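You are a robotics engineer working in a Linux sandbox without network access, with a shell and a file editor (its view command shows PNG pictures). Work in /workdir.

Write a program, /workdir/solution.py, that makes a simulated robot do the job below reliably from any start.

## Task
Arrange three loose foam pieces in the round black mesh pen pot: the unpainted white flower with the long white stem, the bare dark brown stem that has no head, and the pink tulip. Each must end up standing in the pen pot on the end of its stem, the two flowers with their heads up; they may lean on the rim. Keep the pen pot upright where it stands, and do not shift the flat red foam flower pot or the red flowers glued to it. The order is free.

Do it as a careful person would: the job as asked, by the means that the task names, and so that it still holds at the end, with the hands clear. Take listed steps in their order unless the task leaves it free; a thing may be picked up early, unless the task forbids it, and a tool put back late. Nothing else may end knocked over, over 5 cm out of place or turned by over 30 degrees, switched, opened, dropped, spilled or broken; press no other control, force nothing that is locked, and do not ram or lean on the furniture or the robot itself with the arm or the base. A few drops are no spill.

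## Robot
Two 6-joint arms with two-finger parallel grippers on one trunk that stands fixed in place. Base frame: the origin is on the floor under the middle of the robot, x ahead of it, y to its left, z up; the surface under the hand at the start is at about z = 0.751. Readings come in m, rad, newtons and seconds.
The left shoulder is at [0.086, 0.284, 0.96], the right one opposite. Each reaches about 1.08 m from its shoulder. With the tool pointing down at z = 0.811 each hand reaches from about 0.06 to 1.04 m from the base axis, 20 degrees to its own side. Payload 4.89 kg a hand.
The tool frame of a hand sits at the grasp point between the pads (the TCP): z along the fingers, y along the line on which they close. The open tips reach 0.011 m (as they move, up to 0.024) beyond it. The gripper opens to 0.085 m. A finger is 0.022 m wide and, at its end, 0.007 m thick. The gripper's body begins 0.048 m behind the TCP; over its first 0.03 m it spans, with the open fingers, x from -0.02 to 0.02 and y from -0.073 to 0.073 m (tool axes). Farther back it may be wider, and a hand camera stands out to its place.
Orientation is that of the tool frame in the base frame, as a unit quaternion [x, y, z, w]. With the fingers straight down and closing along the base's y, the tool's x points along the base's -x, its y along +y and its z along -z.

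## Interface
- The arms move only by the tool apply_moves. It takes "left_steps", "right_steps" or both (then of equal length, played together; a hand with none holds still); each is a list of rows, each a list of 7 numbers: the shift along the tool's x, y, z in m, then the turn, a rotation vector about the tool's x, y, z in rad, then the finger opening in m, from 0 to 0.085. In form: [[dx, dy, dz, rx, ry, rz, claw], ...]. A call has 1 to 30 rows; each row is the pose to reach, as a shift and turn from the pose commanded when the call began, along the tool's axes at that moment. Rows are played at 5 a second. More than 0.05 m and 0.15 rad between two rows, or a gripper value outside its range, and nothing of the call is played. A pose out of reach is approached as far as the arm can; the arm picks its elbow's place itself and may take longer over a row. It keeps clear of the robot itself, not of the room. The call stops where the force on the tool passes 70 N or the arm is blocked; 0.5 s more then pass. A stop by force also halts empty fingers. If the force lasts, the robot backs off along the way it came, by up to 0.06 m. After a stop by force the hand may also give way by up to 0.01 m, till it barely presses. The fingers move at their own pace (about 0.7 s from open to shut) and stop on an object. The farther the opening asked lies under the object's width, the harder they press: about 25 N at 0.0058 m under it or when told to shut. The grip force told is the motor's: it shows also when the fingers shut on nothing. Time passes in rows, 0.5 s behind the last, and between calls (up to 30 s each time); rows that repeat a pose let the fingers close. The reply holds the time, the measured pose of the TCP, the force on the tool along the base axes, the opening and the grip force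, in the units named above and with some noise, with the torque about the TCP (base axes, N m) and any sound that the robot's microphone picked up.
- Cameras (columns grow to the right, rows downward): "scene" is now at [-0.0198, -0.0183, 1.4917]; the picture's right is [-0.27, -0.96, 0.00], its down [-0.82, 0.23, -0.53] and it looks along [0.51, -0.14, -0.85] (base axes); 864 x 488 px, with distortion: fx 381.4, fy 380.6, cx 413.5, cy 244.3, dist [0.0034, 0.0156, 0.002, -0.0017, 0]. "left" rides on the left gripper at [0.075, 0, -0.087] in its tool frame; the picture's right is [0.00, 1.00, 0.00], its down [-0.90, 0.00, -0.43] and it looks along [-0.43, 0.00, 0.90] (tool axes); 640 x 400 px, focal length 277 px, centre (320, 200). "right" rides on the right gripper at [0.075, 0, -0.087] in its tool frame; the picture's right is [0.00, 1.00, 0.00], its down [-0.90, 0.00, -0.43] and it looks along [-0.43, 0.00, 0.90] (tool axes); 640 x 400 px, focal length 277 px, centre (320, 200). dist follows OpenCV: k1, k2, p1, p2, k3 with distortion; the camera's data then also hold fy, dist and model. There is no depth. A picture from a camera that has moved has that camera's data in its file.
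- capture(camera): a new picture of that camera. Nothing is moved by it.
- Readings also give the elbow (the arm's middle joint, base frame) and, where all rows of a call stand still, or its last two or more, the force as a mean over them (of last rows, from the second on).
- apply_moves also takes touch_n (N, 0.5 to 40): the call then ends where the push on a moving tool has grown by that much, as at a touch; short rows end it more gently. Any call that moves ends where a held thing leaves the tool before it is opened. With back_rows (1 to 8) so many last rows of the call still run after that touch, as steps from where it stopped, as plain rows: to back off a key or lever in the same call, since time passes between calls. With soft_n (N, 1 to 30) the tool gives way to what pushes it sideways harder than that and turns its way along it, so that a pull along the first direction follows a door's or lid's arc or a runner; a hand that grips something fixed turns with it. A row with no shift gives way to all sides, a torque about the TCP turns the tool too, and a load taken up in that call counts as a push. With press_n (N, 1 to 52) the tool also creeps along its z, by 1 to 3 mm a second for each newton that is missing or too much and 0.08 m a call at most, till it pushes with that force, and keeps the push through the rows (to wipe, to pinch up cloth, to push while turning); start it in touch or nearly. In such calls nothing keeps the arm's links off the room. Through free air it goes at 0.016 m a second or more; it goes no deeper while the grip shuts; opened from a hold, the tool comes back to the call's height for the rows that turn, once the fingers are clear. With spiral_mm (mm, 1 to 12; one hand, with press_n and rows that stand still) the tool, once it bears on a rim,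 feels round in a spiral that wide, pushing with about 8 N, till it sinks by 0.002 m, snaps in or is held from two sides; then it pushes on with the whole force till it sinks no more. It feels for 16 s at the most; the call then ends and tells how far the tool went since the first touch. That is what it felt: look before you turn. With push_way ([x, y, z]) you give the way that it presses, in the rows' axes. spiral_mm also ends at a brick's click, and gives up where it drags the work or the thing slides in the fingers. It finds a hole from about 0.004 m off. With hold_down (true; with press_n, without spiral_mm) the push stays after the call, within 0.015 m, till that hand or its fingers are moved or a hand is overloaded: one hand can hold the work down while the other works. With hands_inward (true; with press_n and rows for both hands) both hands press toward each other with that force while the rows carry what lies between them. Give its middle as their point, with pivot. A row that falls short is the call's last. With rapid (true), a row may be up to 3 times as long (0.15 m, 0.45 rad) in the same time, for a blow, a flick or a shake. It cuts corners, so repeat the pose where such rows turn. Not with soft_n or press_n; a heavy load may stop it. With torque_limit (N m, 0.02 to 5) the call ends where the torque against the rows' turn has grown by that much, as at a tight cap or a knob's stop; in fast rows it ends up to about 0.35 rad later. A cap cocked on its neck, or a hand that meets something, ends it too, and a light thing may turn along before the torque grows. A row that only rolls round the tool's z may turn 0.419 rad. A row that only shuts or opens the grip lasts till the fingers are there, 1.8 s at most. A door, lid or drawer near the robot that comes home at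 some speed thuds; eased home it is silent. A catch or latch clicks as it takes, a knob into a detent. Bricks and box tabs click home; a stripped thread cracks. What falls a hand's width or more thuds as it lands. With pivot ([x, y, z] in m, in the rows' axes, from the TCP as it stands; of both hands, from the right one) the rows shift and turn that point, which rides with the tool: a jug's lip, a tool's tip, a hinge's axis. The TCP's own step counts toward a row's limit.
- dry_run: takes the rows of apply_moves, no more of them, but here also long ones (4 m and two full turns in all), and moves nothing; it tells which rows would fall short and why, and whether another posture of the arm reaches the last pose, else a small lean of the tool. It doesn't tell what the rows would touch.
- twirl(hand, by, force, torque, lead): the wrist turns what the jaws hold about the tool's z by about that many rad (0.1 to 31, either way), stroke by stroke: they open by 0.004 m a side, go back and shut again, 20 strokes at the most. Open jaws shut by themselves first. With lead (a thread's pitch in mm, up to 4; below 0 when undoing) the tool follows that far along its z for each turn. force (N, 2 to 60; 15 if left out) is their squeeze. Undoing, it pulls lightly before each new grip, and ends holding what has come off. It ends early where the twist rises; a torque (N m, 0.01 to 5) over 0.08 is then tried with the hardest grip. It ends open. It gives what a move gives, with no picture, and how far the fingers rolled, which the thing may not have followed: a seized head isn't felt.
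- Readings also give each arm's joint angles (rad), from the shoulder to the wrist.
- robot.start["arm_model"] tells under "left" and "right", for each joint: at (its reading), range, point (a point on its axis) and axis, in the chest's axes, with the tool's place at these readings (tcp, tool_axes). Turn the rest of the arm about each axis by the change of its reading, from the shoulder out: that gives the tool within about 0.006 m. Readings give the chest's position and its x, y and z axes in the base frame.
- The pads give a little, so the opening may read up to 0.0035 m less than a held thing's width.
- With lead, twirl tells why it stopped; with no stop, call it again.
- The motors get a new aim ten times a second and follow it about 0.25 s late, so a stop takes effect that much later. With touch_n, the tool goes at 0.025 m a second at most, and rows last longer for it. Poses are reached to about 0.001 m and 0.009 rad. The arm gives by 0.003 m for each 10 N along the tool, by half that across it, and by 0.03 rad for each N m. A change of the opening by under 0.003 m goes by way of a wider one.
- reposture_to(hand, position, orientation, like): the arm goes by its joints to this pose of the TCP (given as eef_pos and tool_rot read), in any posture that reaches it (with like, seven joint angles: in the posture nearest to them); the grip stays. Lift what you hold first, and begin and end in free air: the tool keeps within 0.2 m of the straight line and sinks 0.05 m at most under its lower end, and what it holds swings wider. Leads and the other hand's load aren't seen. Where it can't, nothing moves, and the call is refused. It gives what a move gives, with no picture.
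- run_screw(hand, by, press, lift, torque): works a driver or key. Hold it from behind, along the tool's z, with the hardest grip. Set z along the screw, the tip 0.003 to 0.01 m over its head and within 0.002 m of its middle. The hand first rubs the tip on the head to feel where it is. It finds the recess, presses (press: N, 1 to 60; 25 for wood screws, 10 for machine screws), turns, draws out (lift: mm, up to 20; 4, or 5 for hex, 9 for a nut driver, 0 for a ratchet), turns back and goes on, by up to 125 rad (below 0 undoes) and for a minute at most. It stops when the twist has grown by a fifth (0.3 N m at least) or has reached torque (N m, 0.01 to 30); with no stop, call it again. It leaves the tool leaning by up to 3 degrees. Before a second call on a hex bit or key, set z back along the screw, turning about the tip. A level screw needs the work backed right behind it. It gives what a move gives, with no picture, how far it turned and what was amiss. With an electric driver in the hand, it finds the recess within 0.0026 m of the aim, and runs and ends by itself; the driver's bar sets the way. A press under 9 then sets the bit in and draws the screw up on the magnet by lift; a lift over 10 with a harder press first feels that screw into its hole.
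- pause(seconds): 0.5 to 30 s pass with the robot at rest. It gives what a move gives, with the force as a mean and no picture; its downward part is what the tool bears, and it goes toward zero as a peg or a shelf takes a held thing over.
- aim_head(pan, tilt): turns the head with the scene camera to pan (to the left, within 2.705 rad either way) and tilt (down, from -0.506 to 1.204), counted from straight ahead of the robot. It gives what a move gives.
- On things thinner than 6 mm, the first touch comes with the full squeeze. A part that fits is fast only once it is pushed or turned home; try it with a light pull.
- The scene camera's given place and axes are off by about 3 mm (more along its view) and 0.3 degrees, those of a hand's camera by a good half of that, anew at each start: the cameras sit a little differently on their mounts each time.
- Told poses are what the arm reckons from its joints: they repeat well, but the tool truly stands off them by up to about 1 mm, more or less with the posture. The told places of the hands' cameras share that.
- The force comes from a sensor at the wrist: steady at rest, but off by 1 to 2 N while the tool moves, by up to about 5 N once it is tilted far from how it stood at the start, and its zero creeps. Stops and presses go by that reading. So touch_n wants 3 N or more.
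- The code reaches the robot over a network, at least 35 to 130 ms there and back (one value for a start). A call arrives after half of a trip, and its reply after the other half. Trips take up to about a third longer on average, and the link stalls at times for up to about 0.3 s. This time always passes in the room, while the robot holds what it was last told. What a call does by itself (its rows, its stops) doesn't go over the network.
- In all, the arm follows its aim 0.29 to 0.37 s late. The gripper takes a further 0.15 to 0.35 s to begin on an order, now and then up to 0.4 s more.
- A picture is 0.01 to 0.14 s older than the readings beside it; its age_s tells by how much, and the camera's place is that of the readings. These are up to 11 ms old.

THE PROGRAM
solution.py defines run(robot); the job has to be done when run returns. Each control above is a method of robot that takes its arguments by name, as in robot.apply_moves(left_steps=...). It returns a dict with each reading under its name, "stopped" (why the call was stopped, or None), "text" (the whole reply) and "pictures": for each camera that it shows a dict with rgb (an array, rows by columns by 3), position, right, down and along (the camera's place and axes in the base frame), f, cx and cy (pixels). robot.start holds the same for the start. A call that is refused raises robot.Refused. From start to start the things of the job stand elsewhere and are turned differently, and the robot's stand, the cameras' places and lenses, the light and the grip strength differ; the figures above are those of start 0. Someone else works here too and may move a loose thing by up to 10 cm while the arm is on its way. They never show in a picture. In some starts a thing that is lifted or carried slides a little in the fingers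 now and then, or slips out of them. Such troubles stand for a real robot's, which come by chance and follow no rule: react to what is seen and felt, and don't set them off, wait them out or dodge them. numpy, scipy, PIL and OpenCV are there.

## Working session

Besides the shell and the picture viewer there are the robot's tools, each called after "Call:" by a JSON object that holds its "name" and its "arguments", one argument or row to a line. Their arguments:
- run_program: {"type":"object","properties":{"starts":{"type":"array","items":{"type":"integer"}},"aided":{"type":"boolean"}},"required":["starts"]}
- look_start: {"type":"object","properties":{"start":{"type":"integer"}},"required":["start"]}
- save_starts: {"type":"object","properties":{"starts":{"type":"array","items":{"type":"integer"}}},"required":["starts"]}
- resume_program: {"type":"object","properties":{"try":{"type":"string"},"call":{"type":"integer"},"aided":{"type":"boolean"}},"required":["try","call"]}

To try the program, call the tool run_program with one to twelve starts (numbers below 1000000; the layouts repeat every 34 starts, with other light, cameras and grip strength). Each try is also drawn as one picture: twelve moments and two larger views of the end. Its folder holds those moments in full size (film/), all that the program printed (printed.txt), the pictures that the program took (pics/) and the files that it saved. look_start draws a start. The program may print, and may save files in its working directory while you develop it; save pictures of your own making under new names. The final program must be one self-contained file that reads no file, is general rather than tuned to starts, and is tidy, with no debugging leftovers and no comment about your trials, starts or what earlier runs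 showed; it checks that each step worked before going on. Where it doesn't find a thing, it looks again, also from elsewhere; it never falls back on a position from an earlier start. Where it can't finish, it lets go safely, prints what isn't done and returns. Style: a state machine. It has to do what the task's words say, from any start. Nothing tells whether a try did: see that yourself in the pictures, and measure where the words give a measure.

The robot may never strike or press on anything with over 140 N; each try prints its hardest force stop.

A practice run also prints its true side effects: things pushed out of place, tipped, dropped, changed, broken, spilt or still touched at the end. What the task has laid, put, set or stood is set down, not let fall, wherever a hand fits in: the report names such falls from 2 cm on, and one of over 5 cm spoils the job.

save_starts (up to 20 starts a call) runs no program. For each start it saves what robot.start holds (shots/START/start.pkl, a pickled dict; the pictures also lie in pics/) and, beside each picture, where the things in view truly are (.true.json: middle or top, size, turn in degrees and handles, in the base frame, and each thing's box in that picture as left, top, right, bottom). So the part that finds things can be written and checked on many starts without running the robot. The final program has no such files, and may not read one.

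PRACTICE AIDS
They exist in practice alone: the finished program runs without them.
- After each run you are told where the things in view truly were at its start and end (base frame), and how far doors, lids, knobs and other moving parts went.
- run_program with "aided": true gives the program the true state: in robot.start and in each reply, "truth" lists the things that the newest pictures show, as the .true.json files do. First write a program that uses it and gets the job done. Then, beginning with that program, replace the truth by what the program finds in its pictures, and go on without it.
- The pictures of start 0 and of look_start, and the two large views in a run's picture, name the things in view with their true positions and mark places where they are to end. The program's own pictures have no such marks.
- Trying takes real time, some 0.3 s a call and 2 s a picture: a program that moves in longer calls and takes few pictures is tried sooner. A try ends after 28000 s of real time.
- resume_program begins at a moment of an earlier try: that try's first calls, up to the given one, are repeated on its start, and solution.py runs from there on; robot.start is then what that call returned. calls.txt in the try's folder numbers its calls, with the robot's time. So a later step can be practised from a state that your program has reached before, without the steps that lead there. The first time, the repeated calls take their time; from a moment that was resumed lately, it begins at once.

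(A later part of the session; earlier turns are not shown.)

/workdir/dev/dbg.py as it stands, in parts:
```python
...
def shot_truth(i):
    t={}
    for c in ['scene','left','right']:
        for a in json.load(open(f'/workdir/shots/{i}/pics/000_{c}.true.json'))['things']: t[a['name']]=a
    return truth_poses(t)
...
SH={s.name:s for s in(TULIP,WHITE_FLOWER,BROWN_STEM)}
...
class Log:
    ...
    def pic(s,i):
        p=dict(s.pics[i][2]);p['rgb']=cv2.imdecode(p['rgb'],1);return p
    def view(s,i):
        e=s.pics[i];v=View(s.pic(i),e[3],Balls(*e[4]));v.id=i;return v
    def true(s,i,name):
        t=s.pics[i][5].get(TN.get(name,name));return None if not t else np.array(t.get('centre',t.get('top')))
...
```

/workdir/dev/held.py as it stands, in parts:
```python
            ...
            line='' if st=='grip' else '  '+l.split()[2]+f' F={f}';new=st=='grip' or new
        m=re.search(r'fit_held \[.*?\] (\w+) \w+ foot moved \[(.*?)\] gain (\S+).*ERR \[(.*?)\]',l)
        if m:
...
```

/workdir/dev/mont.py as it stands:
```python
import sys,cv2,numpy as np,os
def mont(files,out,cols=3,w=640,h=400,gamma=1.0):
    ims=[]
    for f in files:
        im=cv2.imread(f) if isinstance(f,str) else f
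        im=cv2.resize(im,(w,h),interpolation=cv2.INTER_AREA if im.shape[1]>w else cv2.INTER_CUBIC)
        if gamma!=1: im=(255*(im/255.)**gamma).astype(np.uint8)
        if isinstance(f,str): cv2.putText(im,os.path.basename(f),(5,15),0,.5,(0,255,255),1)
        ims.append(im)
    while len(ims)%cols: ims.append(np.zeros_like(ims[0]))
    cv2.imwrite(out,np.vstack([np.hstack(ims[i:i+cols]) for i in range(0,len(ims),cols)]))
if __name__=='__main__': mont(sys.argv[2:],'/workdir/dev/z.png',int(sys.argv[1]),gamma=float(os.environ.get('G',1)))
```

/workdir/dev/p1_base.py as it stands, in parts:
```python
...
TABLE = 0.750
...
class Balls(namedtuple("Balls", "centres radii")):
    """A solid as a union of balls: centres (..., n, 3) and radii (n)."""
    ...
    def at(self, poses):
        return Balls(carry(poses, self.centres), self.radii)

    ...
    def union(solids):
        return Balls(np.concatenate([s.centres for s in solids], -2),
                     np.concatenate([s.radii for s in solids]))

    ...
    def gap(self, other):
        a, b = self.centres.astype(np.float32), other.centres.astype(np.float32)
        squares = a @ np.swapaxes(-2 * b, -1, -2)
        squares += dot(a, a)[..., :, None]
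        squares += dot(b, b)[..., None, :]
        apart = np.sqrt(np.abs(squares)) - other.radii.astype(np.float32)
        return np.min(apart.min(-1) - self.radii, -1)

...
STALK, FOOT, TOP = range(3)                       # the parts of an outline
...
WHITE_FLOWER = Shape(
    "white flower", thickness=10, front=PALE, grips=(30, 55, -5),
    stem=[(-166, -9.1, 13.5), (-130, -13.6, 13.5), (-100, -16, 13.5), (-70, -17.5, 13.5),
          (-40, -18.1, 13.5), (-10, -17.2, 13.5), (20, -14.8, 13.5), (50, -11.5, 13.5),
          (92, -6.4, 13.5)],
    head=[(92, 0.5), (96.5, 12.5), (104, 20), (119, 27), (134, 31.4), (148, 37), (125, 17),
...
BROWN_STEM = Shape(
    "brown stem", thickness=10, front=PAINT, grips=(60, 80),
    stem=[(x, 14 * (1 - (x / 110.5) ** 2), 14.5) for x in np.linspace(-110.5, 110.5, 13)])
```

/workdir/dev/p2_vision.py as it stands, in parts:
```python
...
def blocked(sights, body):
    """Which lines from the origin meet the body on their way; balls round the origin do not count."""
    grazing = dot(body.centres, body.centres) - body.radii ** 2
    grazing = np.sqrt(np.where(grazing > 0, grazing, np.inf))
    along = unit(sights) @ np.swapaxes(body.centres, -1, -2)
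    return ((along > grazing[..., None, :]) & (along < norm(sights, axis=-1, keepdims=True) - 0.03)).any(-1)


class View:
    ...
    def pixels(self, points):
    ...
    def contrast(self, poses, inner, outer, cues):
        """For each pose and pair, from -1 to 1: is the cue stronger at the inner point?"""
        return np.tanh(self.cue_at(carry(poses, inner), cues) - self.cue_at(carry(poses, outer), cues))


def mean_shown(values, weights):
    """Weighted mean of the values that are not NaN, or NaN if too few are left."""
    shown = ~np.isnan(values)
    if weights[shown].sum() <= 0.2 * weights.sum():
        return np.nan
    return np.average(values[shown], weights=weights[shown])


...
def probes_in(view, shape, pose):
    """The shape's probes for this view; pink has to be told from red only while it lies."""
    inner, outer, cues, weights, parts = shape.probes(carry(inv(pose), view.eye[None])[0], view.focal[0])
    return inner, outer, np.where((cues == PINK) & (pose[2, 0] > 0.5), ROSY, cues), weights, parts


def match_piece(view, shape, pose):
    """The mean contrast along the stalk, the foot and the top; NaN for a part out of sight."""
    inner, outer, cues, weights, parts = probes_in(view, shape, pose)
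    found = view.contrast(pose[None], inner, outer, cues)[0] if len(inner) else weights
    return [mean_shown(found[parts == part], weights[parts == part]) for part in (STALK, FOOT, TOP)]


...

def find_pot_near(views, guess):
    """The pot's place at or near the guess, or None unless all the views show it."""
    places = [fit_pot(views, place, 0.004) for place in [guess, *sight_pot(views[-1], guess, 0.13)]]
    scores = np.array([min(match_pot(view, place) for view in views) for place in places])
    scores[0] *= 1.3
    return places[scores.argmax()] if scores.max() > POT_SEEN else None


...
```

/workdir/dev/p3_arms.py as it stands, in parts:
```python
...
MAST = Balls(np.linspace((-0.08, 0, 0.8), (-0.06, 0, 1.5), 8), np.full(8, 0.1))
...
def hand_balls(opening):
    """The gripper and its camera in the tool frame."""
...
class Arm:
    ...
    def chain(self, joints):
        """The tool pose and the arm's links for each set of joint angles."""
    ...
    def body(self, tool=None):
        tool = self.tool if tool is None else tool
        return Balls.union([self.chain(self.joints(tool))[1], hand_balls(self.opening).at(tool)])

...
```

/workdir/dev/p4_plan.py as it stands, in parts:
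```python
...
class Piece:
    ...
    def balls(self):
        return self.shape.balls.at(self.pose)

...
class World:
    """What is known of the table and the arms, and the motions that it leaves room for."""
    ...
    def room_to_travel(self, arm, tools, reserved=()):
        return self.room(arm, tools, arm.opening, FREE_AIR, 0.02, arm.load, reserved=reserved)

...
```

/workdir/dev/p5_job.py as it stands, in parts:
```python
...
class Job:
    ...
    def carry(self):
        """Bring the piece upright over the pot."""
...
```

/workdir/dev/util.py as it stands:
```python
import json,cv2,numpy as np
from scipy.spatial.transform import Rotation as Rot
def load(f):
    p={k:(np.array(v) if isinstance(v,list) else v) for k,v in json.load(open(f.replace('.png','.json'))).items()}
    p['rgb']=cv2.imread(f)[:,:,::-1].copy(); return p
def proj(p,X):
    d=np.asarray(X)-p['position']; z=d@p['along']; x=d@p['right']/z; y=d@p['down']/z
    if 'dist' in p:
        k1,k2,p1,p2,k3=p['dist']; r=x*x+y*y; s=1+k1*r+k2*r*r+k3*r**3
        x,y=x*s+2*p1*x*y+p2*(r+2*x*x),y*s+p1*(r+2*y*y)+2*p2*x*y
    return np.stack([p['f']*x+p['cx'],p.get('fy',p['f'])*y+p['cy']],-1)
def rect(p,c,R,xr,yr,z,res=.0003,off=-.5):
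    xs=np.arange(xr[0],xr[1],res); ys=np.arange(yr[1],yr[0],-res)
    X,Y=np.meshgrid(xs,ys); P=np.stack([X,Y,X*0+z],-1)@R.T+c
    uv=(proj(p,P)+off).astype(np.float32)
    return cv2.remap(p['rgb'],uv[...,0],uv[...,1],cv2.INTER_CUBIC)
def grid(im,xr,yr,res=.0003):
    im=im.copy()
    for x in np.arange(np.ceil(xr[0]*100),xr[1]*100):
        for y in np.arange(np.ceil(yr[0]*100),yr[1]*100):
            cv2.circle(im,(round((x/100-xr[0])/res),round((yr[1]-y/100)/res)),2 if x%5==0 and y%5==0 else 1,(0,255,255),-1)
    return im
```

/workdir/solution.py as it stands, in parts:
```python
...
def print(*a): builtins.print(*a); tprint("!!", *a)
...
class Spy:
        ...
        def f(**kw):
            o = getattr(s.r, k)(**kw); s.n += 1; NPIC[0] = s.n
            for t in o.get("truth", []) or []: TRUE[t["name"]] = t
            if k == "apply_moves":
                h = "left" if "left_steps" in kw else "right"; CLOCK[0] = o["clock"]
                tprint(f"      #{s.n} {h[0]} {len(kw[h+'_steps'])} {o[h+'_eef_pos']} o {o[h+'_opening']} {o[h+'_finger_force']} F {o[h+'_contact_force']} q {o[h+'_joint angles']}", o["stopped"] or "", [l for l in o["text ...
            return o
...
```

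View /workdir/dev/z.png

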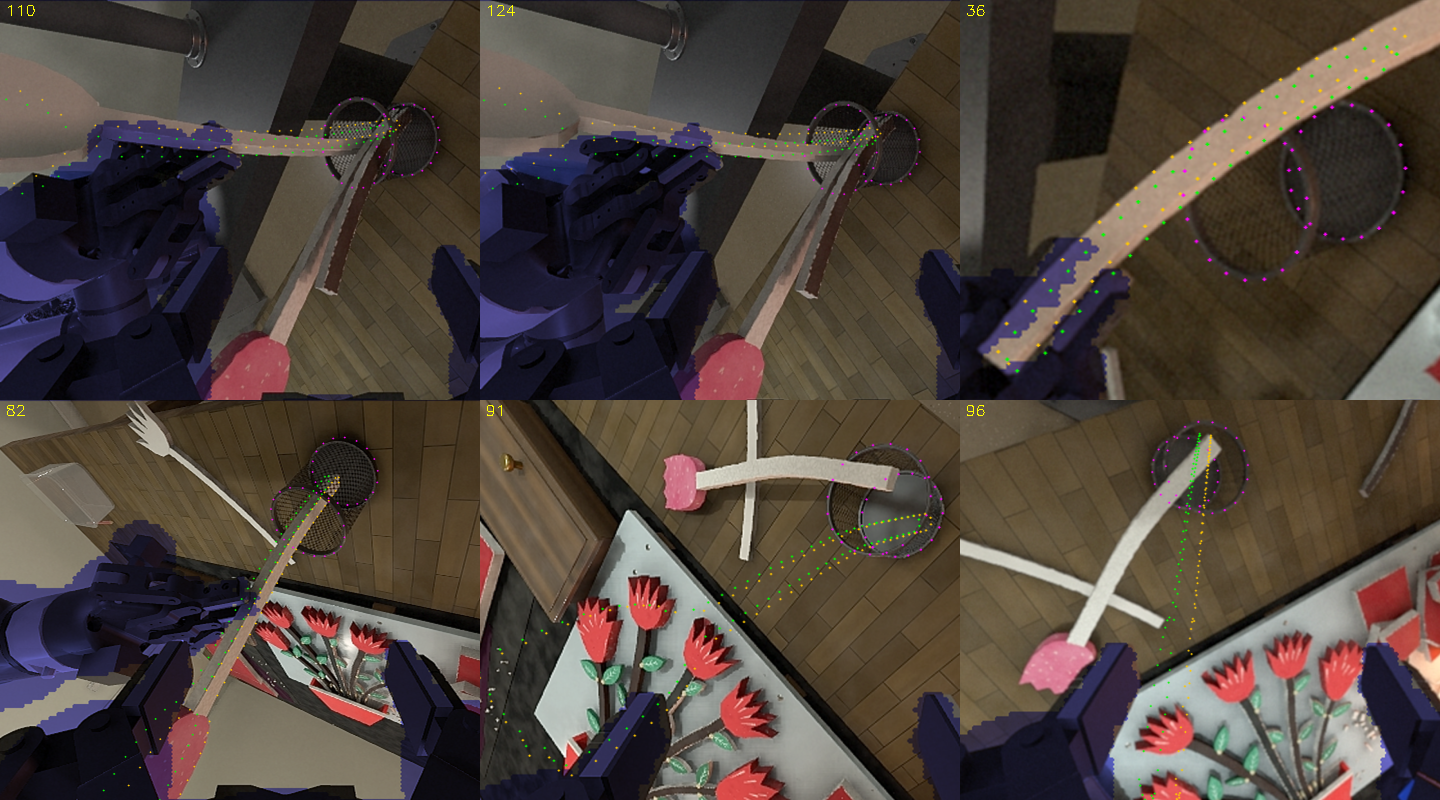

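```bash
cd /workdir/dev; cat > t13.py <<'EOF'
from dbg import *
ims=[]
for a in sys.argv[1:]:
    if 'start' in a: L=Log(a);continue
    i=int(a);e=[e for e in L.ev if e[0]=='fit_held' and i in e[1]][-1];pot=[e for e in L.ev if e[0]=='find_pot_near' and i in e[1]][-1][5]
    v=L.view(i);k=4;im=(255*(L.pic(i)['rgb'][...,::-1]/255)**.7).astype(np.uint8);im=cv2.resize(im,None,fx=k,fy=k,interpolation=cv2.INTER_CUBIC)
    sh=SH[e[2]]
    for pose,c in((e[3][0],(0,255,0)),(e[5],(0,0,255))):
        u,w=v.pixels(carry(pose,sh.spine))
        for a,b in zip(u,w): cv2.circle(im,(int(a*k+1.5),int(b*k+1.5)),2,c,-1)
    u,w=v.pixels((pot+.11*Z)[None]);im=cv2.getRectSubPix(im,(660,500),(float(u[0]*k),float(w[0]*k)));im=cv2.resize(im,(528,400),interpolation=cv2.INTER_AREA);cv2.putText(im,str(i),(5,15),0,.5,(0,255,255),1);ims.append(im)
mont(ims,'z.png',3,528,400)
EOF
python3 t13.py 008_start12 107 110 138 008_start2 29 33 36; sed -E 's/ q \[[^]]*\]//' ../runs/008_start2/trace.txt | grep -A22 -m1 '== grip' | cut -c1-200
```

```text
== grip t=69.5 cpu=26
      #22 r 9 [0.392, 0.0949, 0.7782] o 0.0281 0.1 F [-0.6, -0.2, 1.0]  
      #23 r 3 [0.3921, 0.095, 0.7784] o 0.0151 12.9 F [-0.4, 0.1, 3.8]  
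      #24 r 12 [0.3922, 0.0953, 0.9097] o 0.0151 12.9 F [-0.6, -0.9, 0.2]  
== carry t=77.8 cpu=26
      #25 r 22 [0.4697, 0.1769, 1.0278] o 0.0151 13.4 F [-1.3, -0.1, 0.5]  
      #26 r 7 [0.487, 0.1971, 1.0538] o 0.0151 12.8 F [-1.7, 0.4, 0.5]  
== aim t=85.2 cpu=26
      #27 l 11 [0.5019, 0.3567, 0.9629] o 0.0853 0.0 F [-0.4, 2.3, 0.0]  
      #29 l 15 [0.6003, 0.2548, 0.9899] o 0.0853 0.0 F [2.0, 0.1, 0.9]  
    find_pot_near [28, 30] [0.496 0.22  0.75 ] [0.431 0.48 ] ERR [-1.3 -0. ]
    fit_held [28, 30, 31] brown stem foot moved [-0.2 22.2  0.6] gain 0.47 at [0.495 0.228 0.992] ax [ 0.12 -0.15  0.98] n [-0.22 -0.97 -0.12] ERR [ 4.3  0.9 -5. ] [[0.59, 0.65, nan], [0.76, 0.69, nan
    fit_held [28, 30, 31] brown stem foot moved [-0.2 22.2  0.5] gain 0.46 at [0.495 0.227 0.992] ax [ 0.12 -0.15  0.98] n [-0.24 -0.96 -0.12] ERR [ 4.3  0.4 -5.2] [[0.59, 0.64, nan], [0.76, 0.7, nan]
    plan right tilt 0.56 A0 st 0.06 score 26.4 way -0 lean at [0.535 0.217 0.848]
== lower t=92.5 cpu=27
      #32 r 3 [0.4993, 0.1947, 1.0583] o 0.0151 12.6 F [-1.7, 0.5, 0.8]  
    find_pot_near [33] [0.496 0.22  0.75 ] [0.487] ERR [-1.3  0.3]
    fit_held [33, 34] brown stem foot moved [ 0.   0.1 -0. ] gain 0.00 at [0.504 0.219 0.993] ax [ 0.13 -0.01  0.99] n [-0.05 -1.   -0.  ] ERR [ 3.4  2.3 -4.9] [[0.76, 0.68, nan], [0.72, nan, nan]]  0
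      #35 r 24 [0.4991, 0.1929, 0.9462] o 0.0149 13.3 F [-1.6, 0.3, 1.5]  
    find_pot_near [36] [0.496 0.219 0.75 ] [0.421] ERR [-1.2 -1. ]
    fit_held [36, 37] brown stem foot moved [13.5 84.3 18.1] gain 0.24 at [0.509 0.247 0.885] ax [ 0.05 -0.49  0.87] n [-0.15 -0.86 -0.48] ERR [ -6.   -6.2 -12.7] [[0.89, 0.02, nan], [0.1, 0.29, 0.35]
!! LOWER (brown stem): it has slid in the fingers
== recover t=101.4 cpu=28Traceback (most recent call last):
  File "/workdir/dev/t13.py", line 5, in <module>
    i=int(a);e=[e for e in L.ev if e[0]=='fit_held' and i in e[1]][-1];pot=[e for e in L.ev if e[0]=='find_pot_near' and i in e[1]][-1][5]
               ~~~~~~~~~~~~~~~~~~~~~~~~~~~~~~~~~~~~~~~~~~~~~~~~~~~^^^^
IndexError: list index out of range
```

View /workdir/dev/z.png

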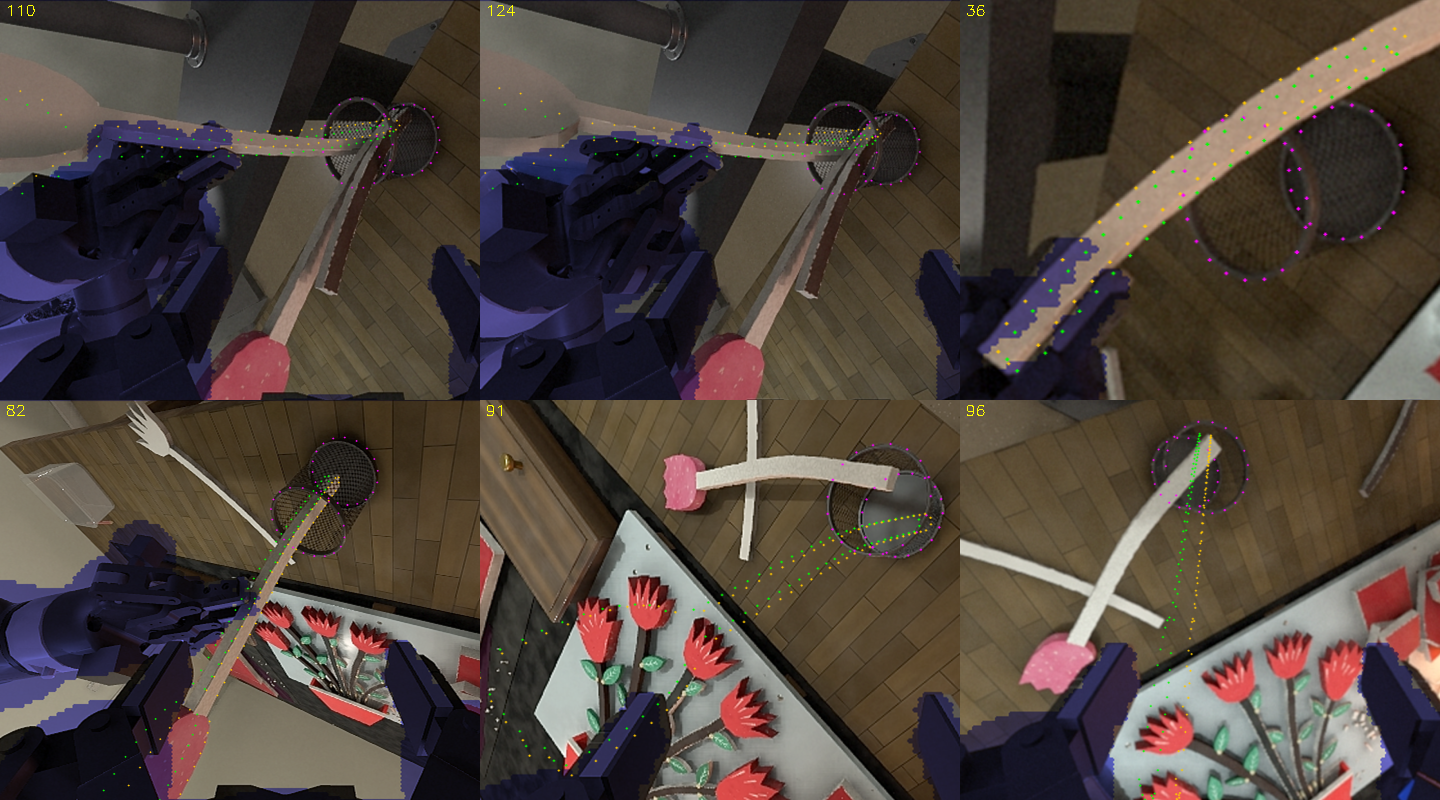

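```bash
cd /workdir/dev; python3 t13.py 008_start12 107 110 138 008_start2 28 33 36 && cp z.png z2.png
```

```text
(no output)
```

View /workdir/dev/z2.png

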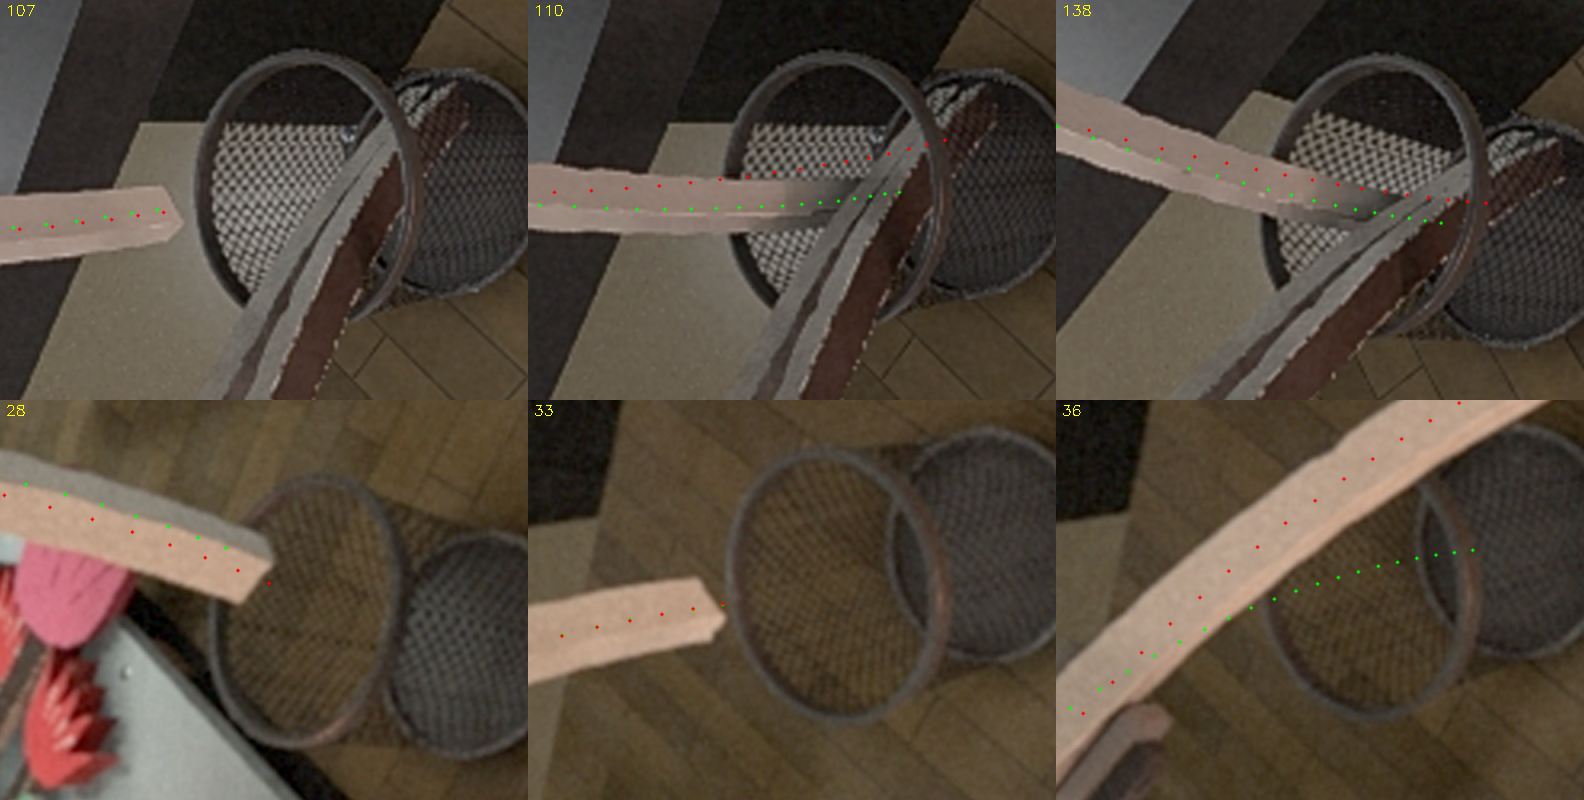

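```bash
cd /workdir/dev; sed -n 1,25p t8.py; cat > t14.py <<'EOF'
from dbg import *
class R: start=pickle.load(open('../shots/0/start.pkl','rb'))
W=World(R);L=Log('008_start8');v=L.view(10);print(v.eye)
P=[]
for i in range(34):
    T=shot_truth(i)
    for sh in(WHITE_FLOWER,BROWN_STEM):P.append(carry(T[sh],sh.balls.centres))
P=np.concatenate(P);print(P.min(0),P.max(0))
G=np.stack(np.meshgrid(np.arange(.22,.62,.03),np.arange(-.72,.73,.03),TABLE),-1).reshape(-1,3)
def occ(q):
    o=0;o2=0
    for a in W.arms:
        t,l=a.chain(q);b=Balls.union([l,hand_balls(.085).at(t)]);b=Balls(b.centres-v.eye,b.radii)
        o=o+blocked(G-v.eye,b).mean(-1);o2=o2+blocked(P[::3]-v.eye,b).mean(-1)
    return o,o2,t
for sw in(-1.5,-1.2,-.85,-.5,-.2,0,.2):
  for lift,el in((0,1.8),(-.4,1.8),(-.4,1.4),(-.6,1.6),(-.6,2.0),(-.3,1.0)):
    q=np.array([sw,lift,el,lift+el,np.pi/2,0]);o,o2,t=occ(q);a=W.arms[1]
    print(q[:3],f'{o:.2f} {o2:.3f}',t[:3,3],f'mast {a.body(t).gap(MAST):.3f} room {W.room_to_travel(a,t[None])[0]:.3f}')
EOF
python3 t14.py
```

```text
from dbg import *
pots=pickle.load(open('pots.pkl','rb'))
rg=np.random.default_rng(int(sys.argv[1]))
jit=float(sys.argv[2])
def go(w,a,g,tag):
    t=time.time();p=w.route(a,g);st=inv(np.r_[a.tool[None],p[:-1]])@p
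    assert norm(st[:,:3,3],axis=1).max()<.045 and norm(turn_of(st),axis=1).max()<.12 and np.abs(p[-1]-g).max()<1e-4
    a.tool=p[-1];t=time.time()-t
    return f' {tag}{len(p)}'+(f'({t:.1f}s)' if t>.7 else '')
for i in range(int(sys.argv[1])%2,34,2):
    class R: start=pickle.load(open(f'../shots/{i}/start.pkl','rb'))
    w=World(R);T=shot_truth(i);w.pot=pots[i]+np.r_[rg.normal(0,jit/2,2),0]
    for p in w.pieces:p.pose=shift(np.r_[rg.normal(0,jit,2),0])@T[p.shape]@pose_of(rotation(Z*rg.normal(0,jit*10)*(p.shape is not TULIP)))
    print(i,'pot',w.pot[:2],''.join(go(w,a,a.rest,'park') for a in w.arms))
    for p in w.waiting():
        s='   '+p.shape.name[:5];t0=time.time()
        try:
            a=w.nearer_arm(p.pose[:3,3])
            for v in w.viewpoints(a,p.balls().centres[::2],p.pose[:3,0],(.95,1.4)): s+=go(w,a,v,'v')
            t=time.time();pl=w.plan(p)
            if not pl.pick:
                k,pp=w.plan_shift(p,lambda c:c[...,0].max(-1)<T[TULIP][0,3]-.12);s+=f' SHIFT {k.arm.side} {k.station:.2f} {pp[:2,3]-p.pose[:2,3]}'
                a.tool=a.rest;a=k.arm;a.tool=pick_tools(p,k.grip)[3];p.pose=pp;g=pick_tools(p,k.grip)[3];p.pose=None;a.load=p.shape.balls.at(inv(k.grip));s+=go(w,a,g,'mv');a.load=None;p.pose=pp;pl=w.plan(p)
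            k=pl.pick;s+=f' {k.arm.side} tilt {np.arccos(abs(k.grip[2,2])):.2f} A{int((k.symmetry@k.grip)[0,0]>0)} st {k.station} {time.time()-t:.1f}s'
            if k.arm is not a:s+=go(w,a,a.rest,'PARK')
[-0.016  0.     1.493]
[ 0.209 -0.595  0.755] [0.62  0.634 0.756]
[-1.5  0.   1.8] 0.20 0.036 [ 0.228 -0.891  1.054] mast 0.262 room 0.040
[-1.5 -0.4  1.8] 0.27 0.043 [ 0.216 -0.731  1.176] mast 0.112 room 0.035
[-1.5 -0.4  1.4] 0.27 0.043 [ 0.212 -0.674  1.321] mast 0.112 room 0.035
[-1.5 -0.6  1.6] 0.47 0.237 [ 0.207 -0.6    1.28 ] mast 0.041 room 0.011
[-1.5 -0.6  2. ] 0.47 0.237 [ 0.211 -0.656  1.135] mast 0.041 room 0.011
[-1.5 -0.3  1. ] 0.23 0.040 [ 0.21  -0.637  1.424] mast 0.148 room 0.040
[-1.2  0.   1.8] 0.23 0.061 [ 0.359 -0.82   1.054] mast 0.259 room 0.069
[-1.2 -0.4  1.8] 0.33 0.068 [ 0.301 -0.67   1.176] mast 0.103 room 0.035
[-1.2 -0.4  1.4] 0.33 0.068 [ 0.281 -0.618  1.321] mast 0.103 room 0.035
[-1.2 -0.6  1.6] 0.67 0.645 [ 0.254 -0.548  1.28 ] mast 0.030 room 0.000
[-1.2 -0.6  2. ] 0.67 0.645 [ 0.274 -0.601  1.135] mast 0.030 room 0.000
[-1.2 -0.3  1. ] 0.27 0.065 [ 0.267 -0.583  1.424] mast 0.139 room 0.045
[-0.85  0.    1.8 ] 0.25 0.074 [ 0.479 -0.693  1.054] mast 0.212 room 0.069
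[-0.85 -0.4   1.8 ] 0.29 0.072 [ 0.372 -0.573  1.176] mast 0.053 room 0.023
[-0.85 -0.4   1.4 ] 0.29 0.072 [ 0.335 -0.53   1.321] mast 0.053 room 0.023
[-0.85 -0.6   1.6 ] 0.27 0.107 [ 0.286 -0.474  1.28 ] mast -0.022 room -0.052
[-0.85 -0.6   2.  ] 0.27 0.107 [ 0.323 -0.517  1.135] mast -0.022 room -0.052
[-0.85 -0.3   1.  ] 0.25 0.069 [ 0.31  -0.502  1.424] mast 0.090 room 0.045
[-0.5  0.   1.8] 0.22 0.032 [ 0.547 -0.533  1.054] mast 0.168 room 0.069
[-0.5 -0.4  1.8] 0.12 0.022 [ 0.406 -0.456  1.176] mast 0.044 room 0.014
[-0.5 -0.4  1.4] 0.12 0.022 [ 0.356 -0.429  1.321] mast 0.044 room 0.014
[-0.5 -0.6  1.6] 0.08 0.022 [ 0.291 -0.393  1.28 ] mast 0.001 room -0.029
[-0.5 -0.6  2. ] 0.08 0.022 [ 0.34  -0.42   1.135] mast 0.001 room -0.029
[-0.5 -0.3  1. ] 0.15 0.023 [ 0.323 -0.411  1.424] mast 0.068 room 0.038
[-0.2  0.   1.8] 0.14 0.004 [ 0.559 -0.384  1.054] mast 0.137 room 0.069
[-0.2 -0.4  1.8] 0.03 0.001 [ 0.401 -0.352  1.176] mast 0.073 room 0.035
[-0.2 -0.4  1.4] 0.03 0.001 [ 0.346 -0.341  1.321] mast 0.073 room 0.035
[-0.2 -0.6  1.6] 0.03 0.001 [ 0.273 -0.326  1.28 ] mast 0.067 room 0.015
[-0.2 -0.6  2. ] 0.03 0.001 [ 0.328 -0.337  1.135] mast 0.067 room 0.015
[-0.2 -0.3  1. ] 0.04 0.001 [ 0.309 -0.334  1.424] mast 0.079 room 0.045
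[0.  0.  1.8] 0.07 0.000 [ 0.542 -0.286  1.054] mast 0.123 room 0.069
[ 0.  -0.4  1.8] 0.00 0.000 [ 0.381 -0.286  1.176] mast 0.105 room 0.035
[ 0.  -0.4  1.4] 0.00 0.000 [ 0.324 -0.286  1.321] mast 0.105 room 0.035
[ 0.  -0.6  1.6] 0.00 0.000 [ 0.25  -0.286  1.28 ] mast 0.120 room 0.015
[ 0.  -0.6  2. ] 0.01 0.000 [ 0.306 -0.286  1.135] mast 0.120 room 0.015
[ 0.  -0.3  1. ] 0.00 0.000 [ 0.287 -0.286  1.424] mast 0.100 room 0.045
[0.2 0.  1.8] 0.02 0.000 [ 0.506 -0.193  1.054] mast 0.117 room 0.069
[ 0.2 -0.4  1.8] 0.00 0.000 [ 0.348 -0.225  1.176] mast 0.123 room 0.035
[ 0.2 -0.4  1.4] 0.00 0.000 [ 0.292 -0.236  1.321] mast 0.123 room 0.035
[ 0.2 -0.6  1.6] 0.00 0.000 [ 0.219 -0.251  1.28 ] mast 0.123 room 0.015
[ 0.2 -0.6  2. ] 0.08 0.006 [ 0.275 -0.24   1.135] mast 0.123 room 0.015
[ 0.2 -0.3  1. ] 0.00 0.000 [ 0.256 -0.243  1.424] mast 0.123 room 0.045
```

```bash
cd /workdir/dev; cat > t15.py <<'EOF'
from dbg import *
rows=[]
for d in sorted(os.listdir('../runs')):
    if not os.path.exists(f'../runs/{d}/log.pkl'): continue
    L=Log(d)
    for e in L.ev:
        if e[0]!='find_lying' or e[5] is None: continue
        sh=SH[e[2]];tr=L.true(e[1][-1],e[2])
        if tr is None: continue
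        ok=norm(e[5][:2,3]-tr[:2])<.02;M=[]
        for i in e[1]:
            v=L.view(i);inner,outer,cues,w,parts=probes_in(v,sh,e[5]);f=v.contrast(e[5][None],inner,outer,cues)[0]
            st=parts==STALK;mid=(inner+outer)/2;x=(mid[:,0]-sh.stem[0,0])/np.ptp(sh.stem[:,0]);side=(outer-inner)[:,1]>0
            seg=np.clip((x*4).astype(int),0,3)*2+side
            s=np.array([mean_shown(f[st&(seg==k)],w[st&(seg==k)]) for k in range(8)]);s=np.sort(s[~np.isnan(s)])
            M.append([*match_piece(v,sh,e[5]),s[:(len(s)+1)//2].mean() if len(s) else np.nan])
        M=np.array(M);rows.append((e[2],len(e[1]),ok,np.nanmin(M[:,0]),np.nanmin(M[:,3]),*np.fmax.reduce(M[:,1:3],initial=0),d,e[1][0],e[5][2,2]))
pickle.dump(rows,open('rows.pkl','wb'))
for n in SH:
  for nv in(1,2):
    for ok in(True,False):
        A=np.array([r[3:7] for r in rows if r[:3]==(n,nv,ok) and (r[9]>0 or n!='brown stem')])
        if len(A): print(n,nv,ok,len(A),'stalk,worst,foot,top',*(np.percentile(A,p,0).round(2) for p in((0,10,50) if ok else (50,90,100))))
print([np.round(r[2:7],2) for r in rows if r[0]=='brown stem' and r[9]<0][:6])
EOF
python3 t15.py
```

```text
pink tulip 1 True 31 stalk,worst,foot,top [0.47 0.34 0.14 0.5 ] [0.53 0.4  0.29 0.52] [0.61 0.49 0.41 0.85]
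pink tulip 1 False 1 stalk,worst,foot,top [0.35 0.22 0.19 0.8 ] [0.35 0.22 0.19 0.8 ] [0.35 0.22 0.19 0.8 ]
pink tulip 2 True 12 stalk,worst,foot,top [0.38 0.25 0.33 0.76] [0.43 0.26 0.38 0.79] [0.5  0.37 0.55 0.88]
pink tulip 2 False 2 stalk,worst,foot,top [0.15 0.03 0.   0.58] [0.16 0.05 0.   0.58] [0.16 0.06 0.   0.58]
white flower 1 True 24 stalk,worst,foot,top [0.95 0.94 0.85 0.58] [0.95 0.94 0.95 0.63] [0.97 0.96 0.97 0.76]
white flower 1 False 64 stalk,worst,foot,top [0.54 0.21 0.26 0.27] [0.66 0.37 0.77 0.31] [0.79 0.73 0.95 0.35]
white flower 2 True 11 stalk,worst,foot,top [0.86 0.75 0.77 0.52] [0.86 0.76 0.94 0.54] [0.89 0.83 0.96 0.64]
white flower 2 False 29 stalk,worst,foot,top [0.43 0.11 0.11 0.25] [0.54 0.22 0.88 0.47] [0.7  0.57 0.98 0.55]
brown stem 1 True 24 stalk,worst,foot,top [0.5  0.43 0.57 0.47] [0.56 0.51 0.57 0.56] [0.66 0.63 0.63 0.71]
brown stem 1 False 42 stalk,worst,foot,top [0.38 0.2  0.44 0.41] [0.44 0.28 0.73 0.61] [0.48 0.33 0.81 0.7 ]
brown stem 2 True 9 stalk,worst,foot,top [0.56 0.5  0.59 0.5 ] [0.57 0.51 0.64 0.52] [0.61 0.54 0.73 0.64]
brown stem 2 False 16 stalk,worst,foot,top [0.21 0.02 0.56 0.57] [0.27 0.06 0.63 0.68] [0.28 0.1  0.74 0.7 ]
[array([0.  , 0.94, 0.93, 0.95, 0.78]), array([0.  , 0.78, 0.69, 0.96, 0.77]), array([0.  , 0.95, 0.93, 0.97, 0.82]), array([0.  , 0.77, 0.68, 0.96, 0.74]), array([0.  , 0.95, 0.93, 0.97, 0.83]), array([0.  , 0.79, 0.71, 0.96, 0.74])]
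```

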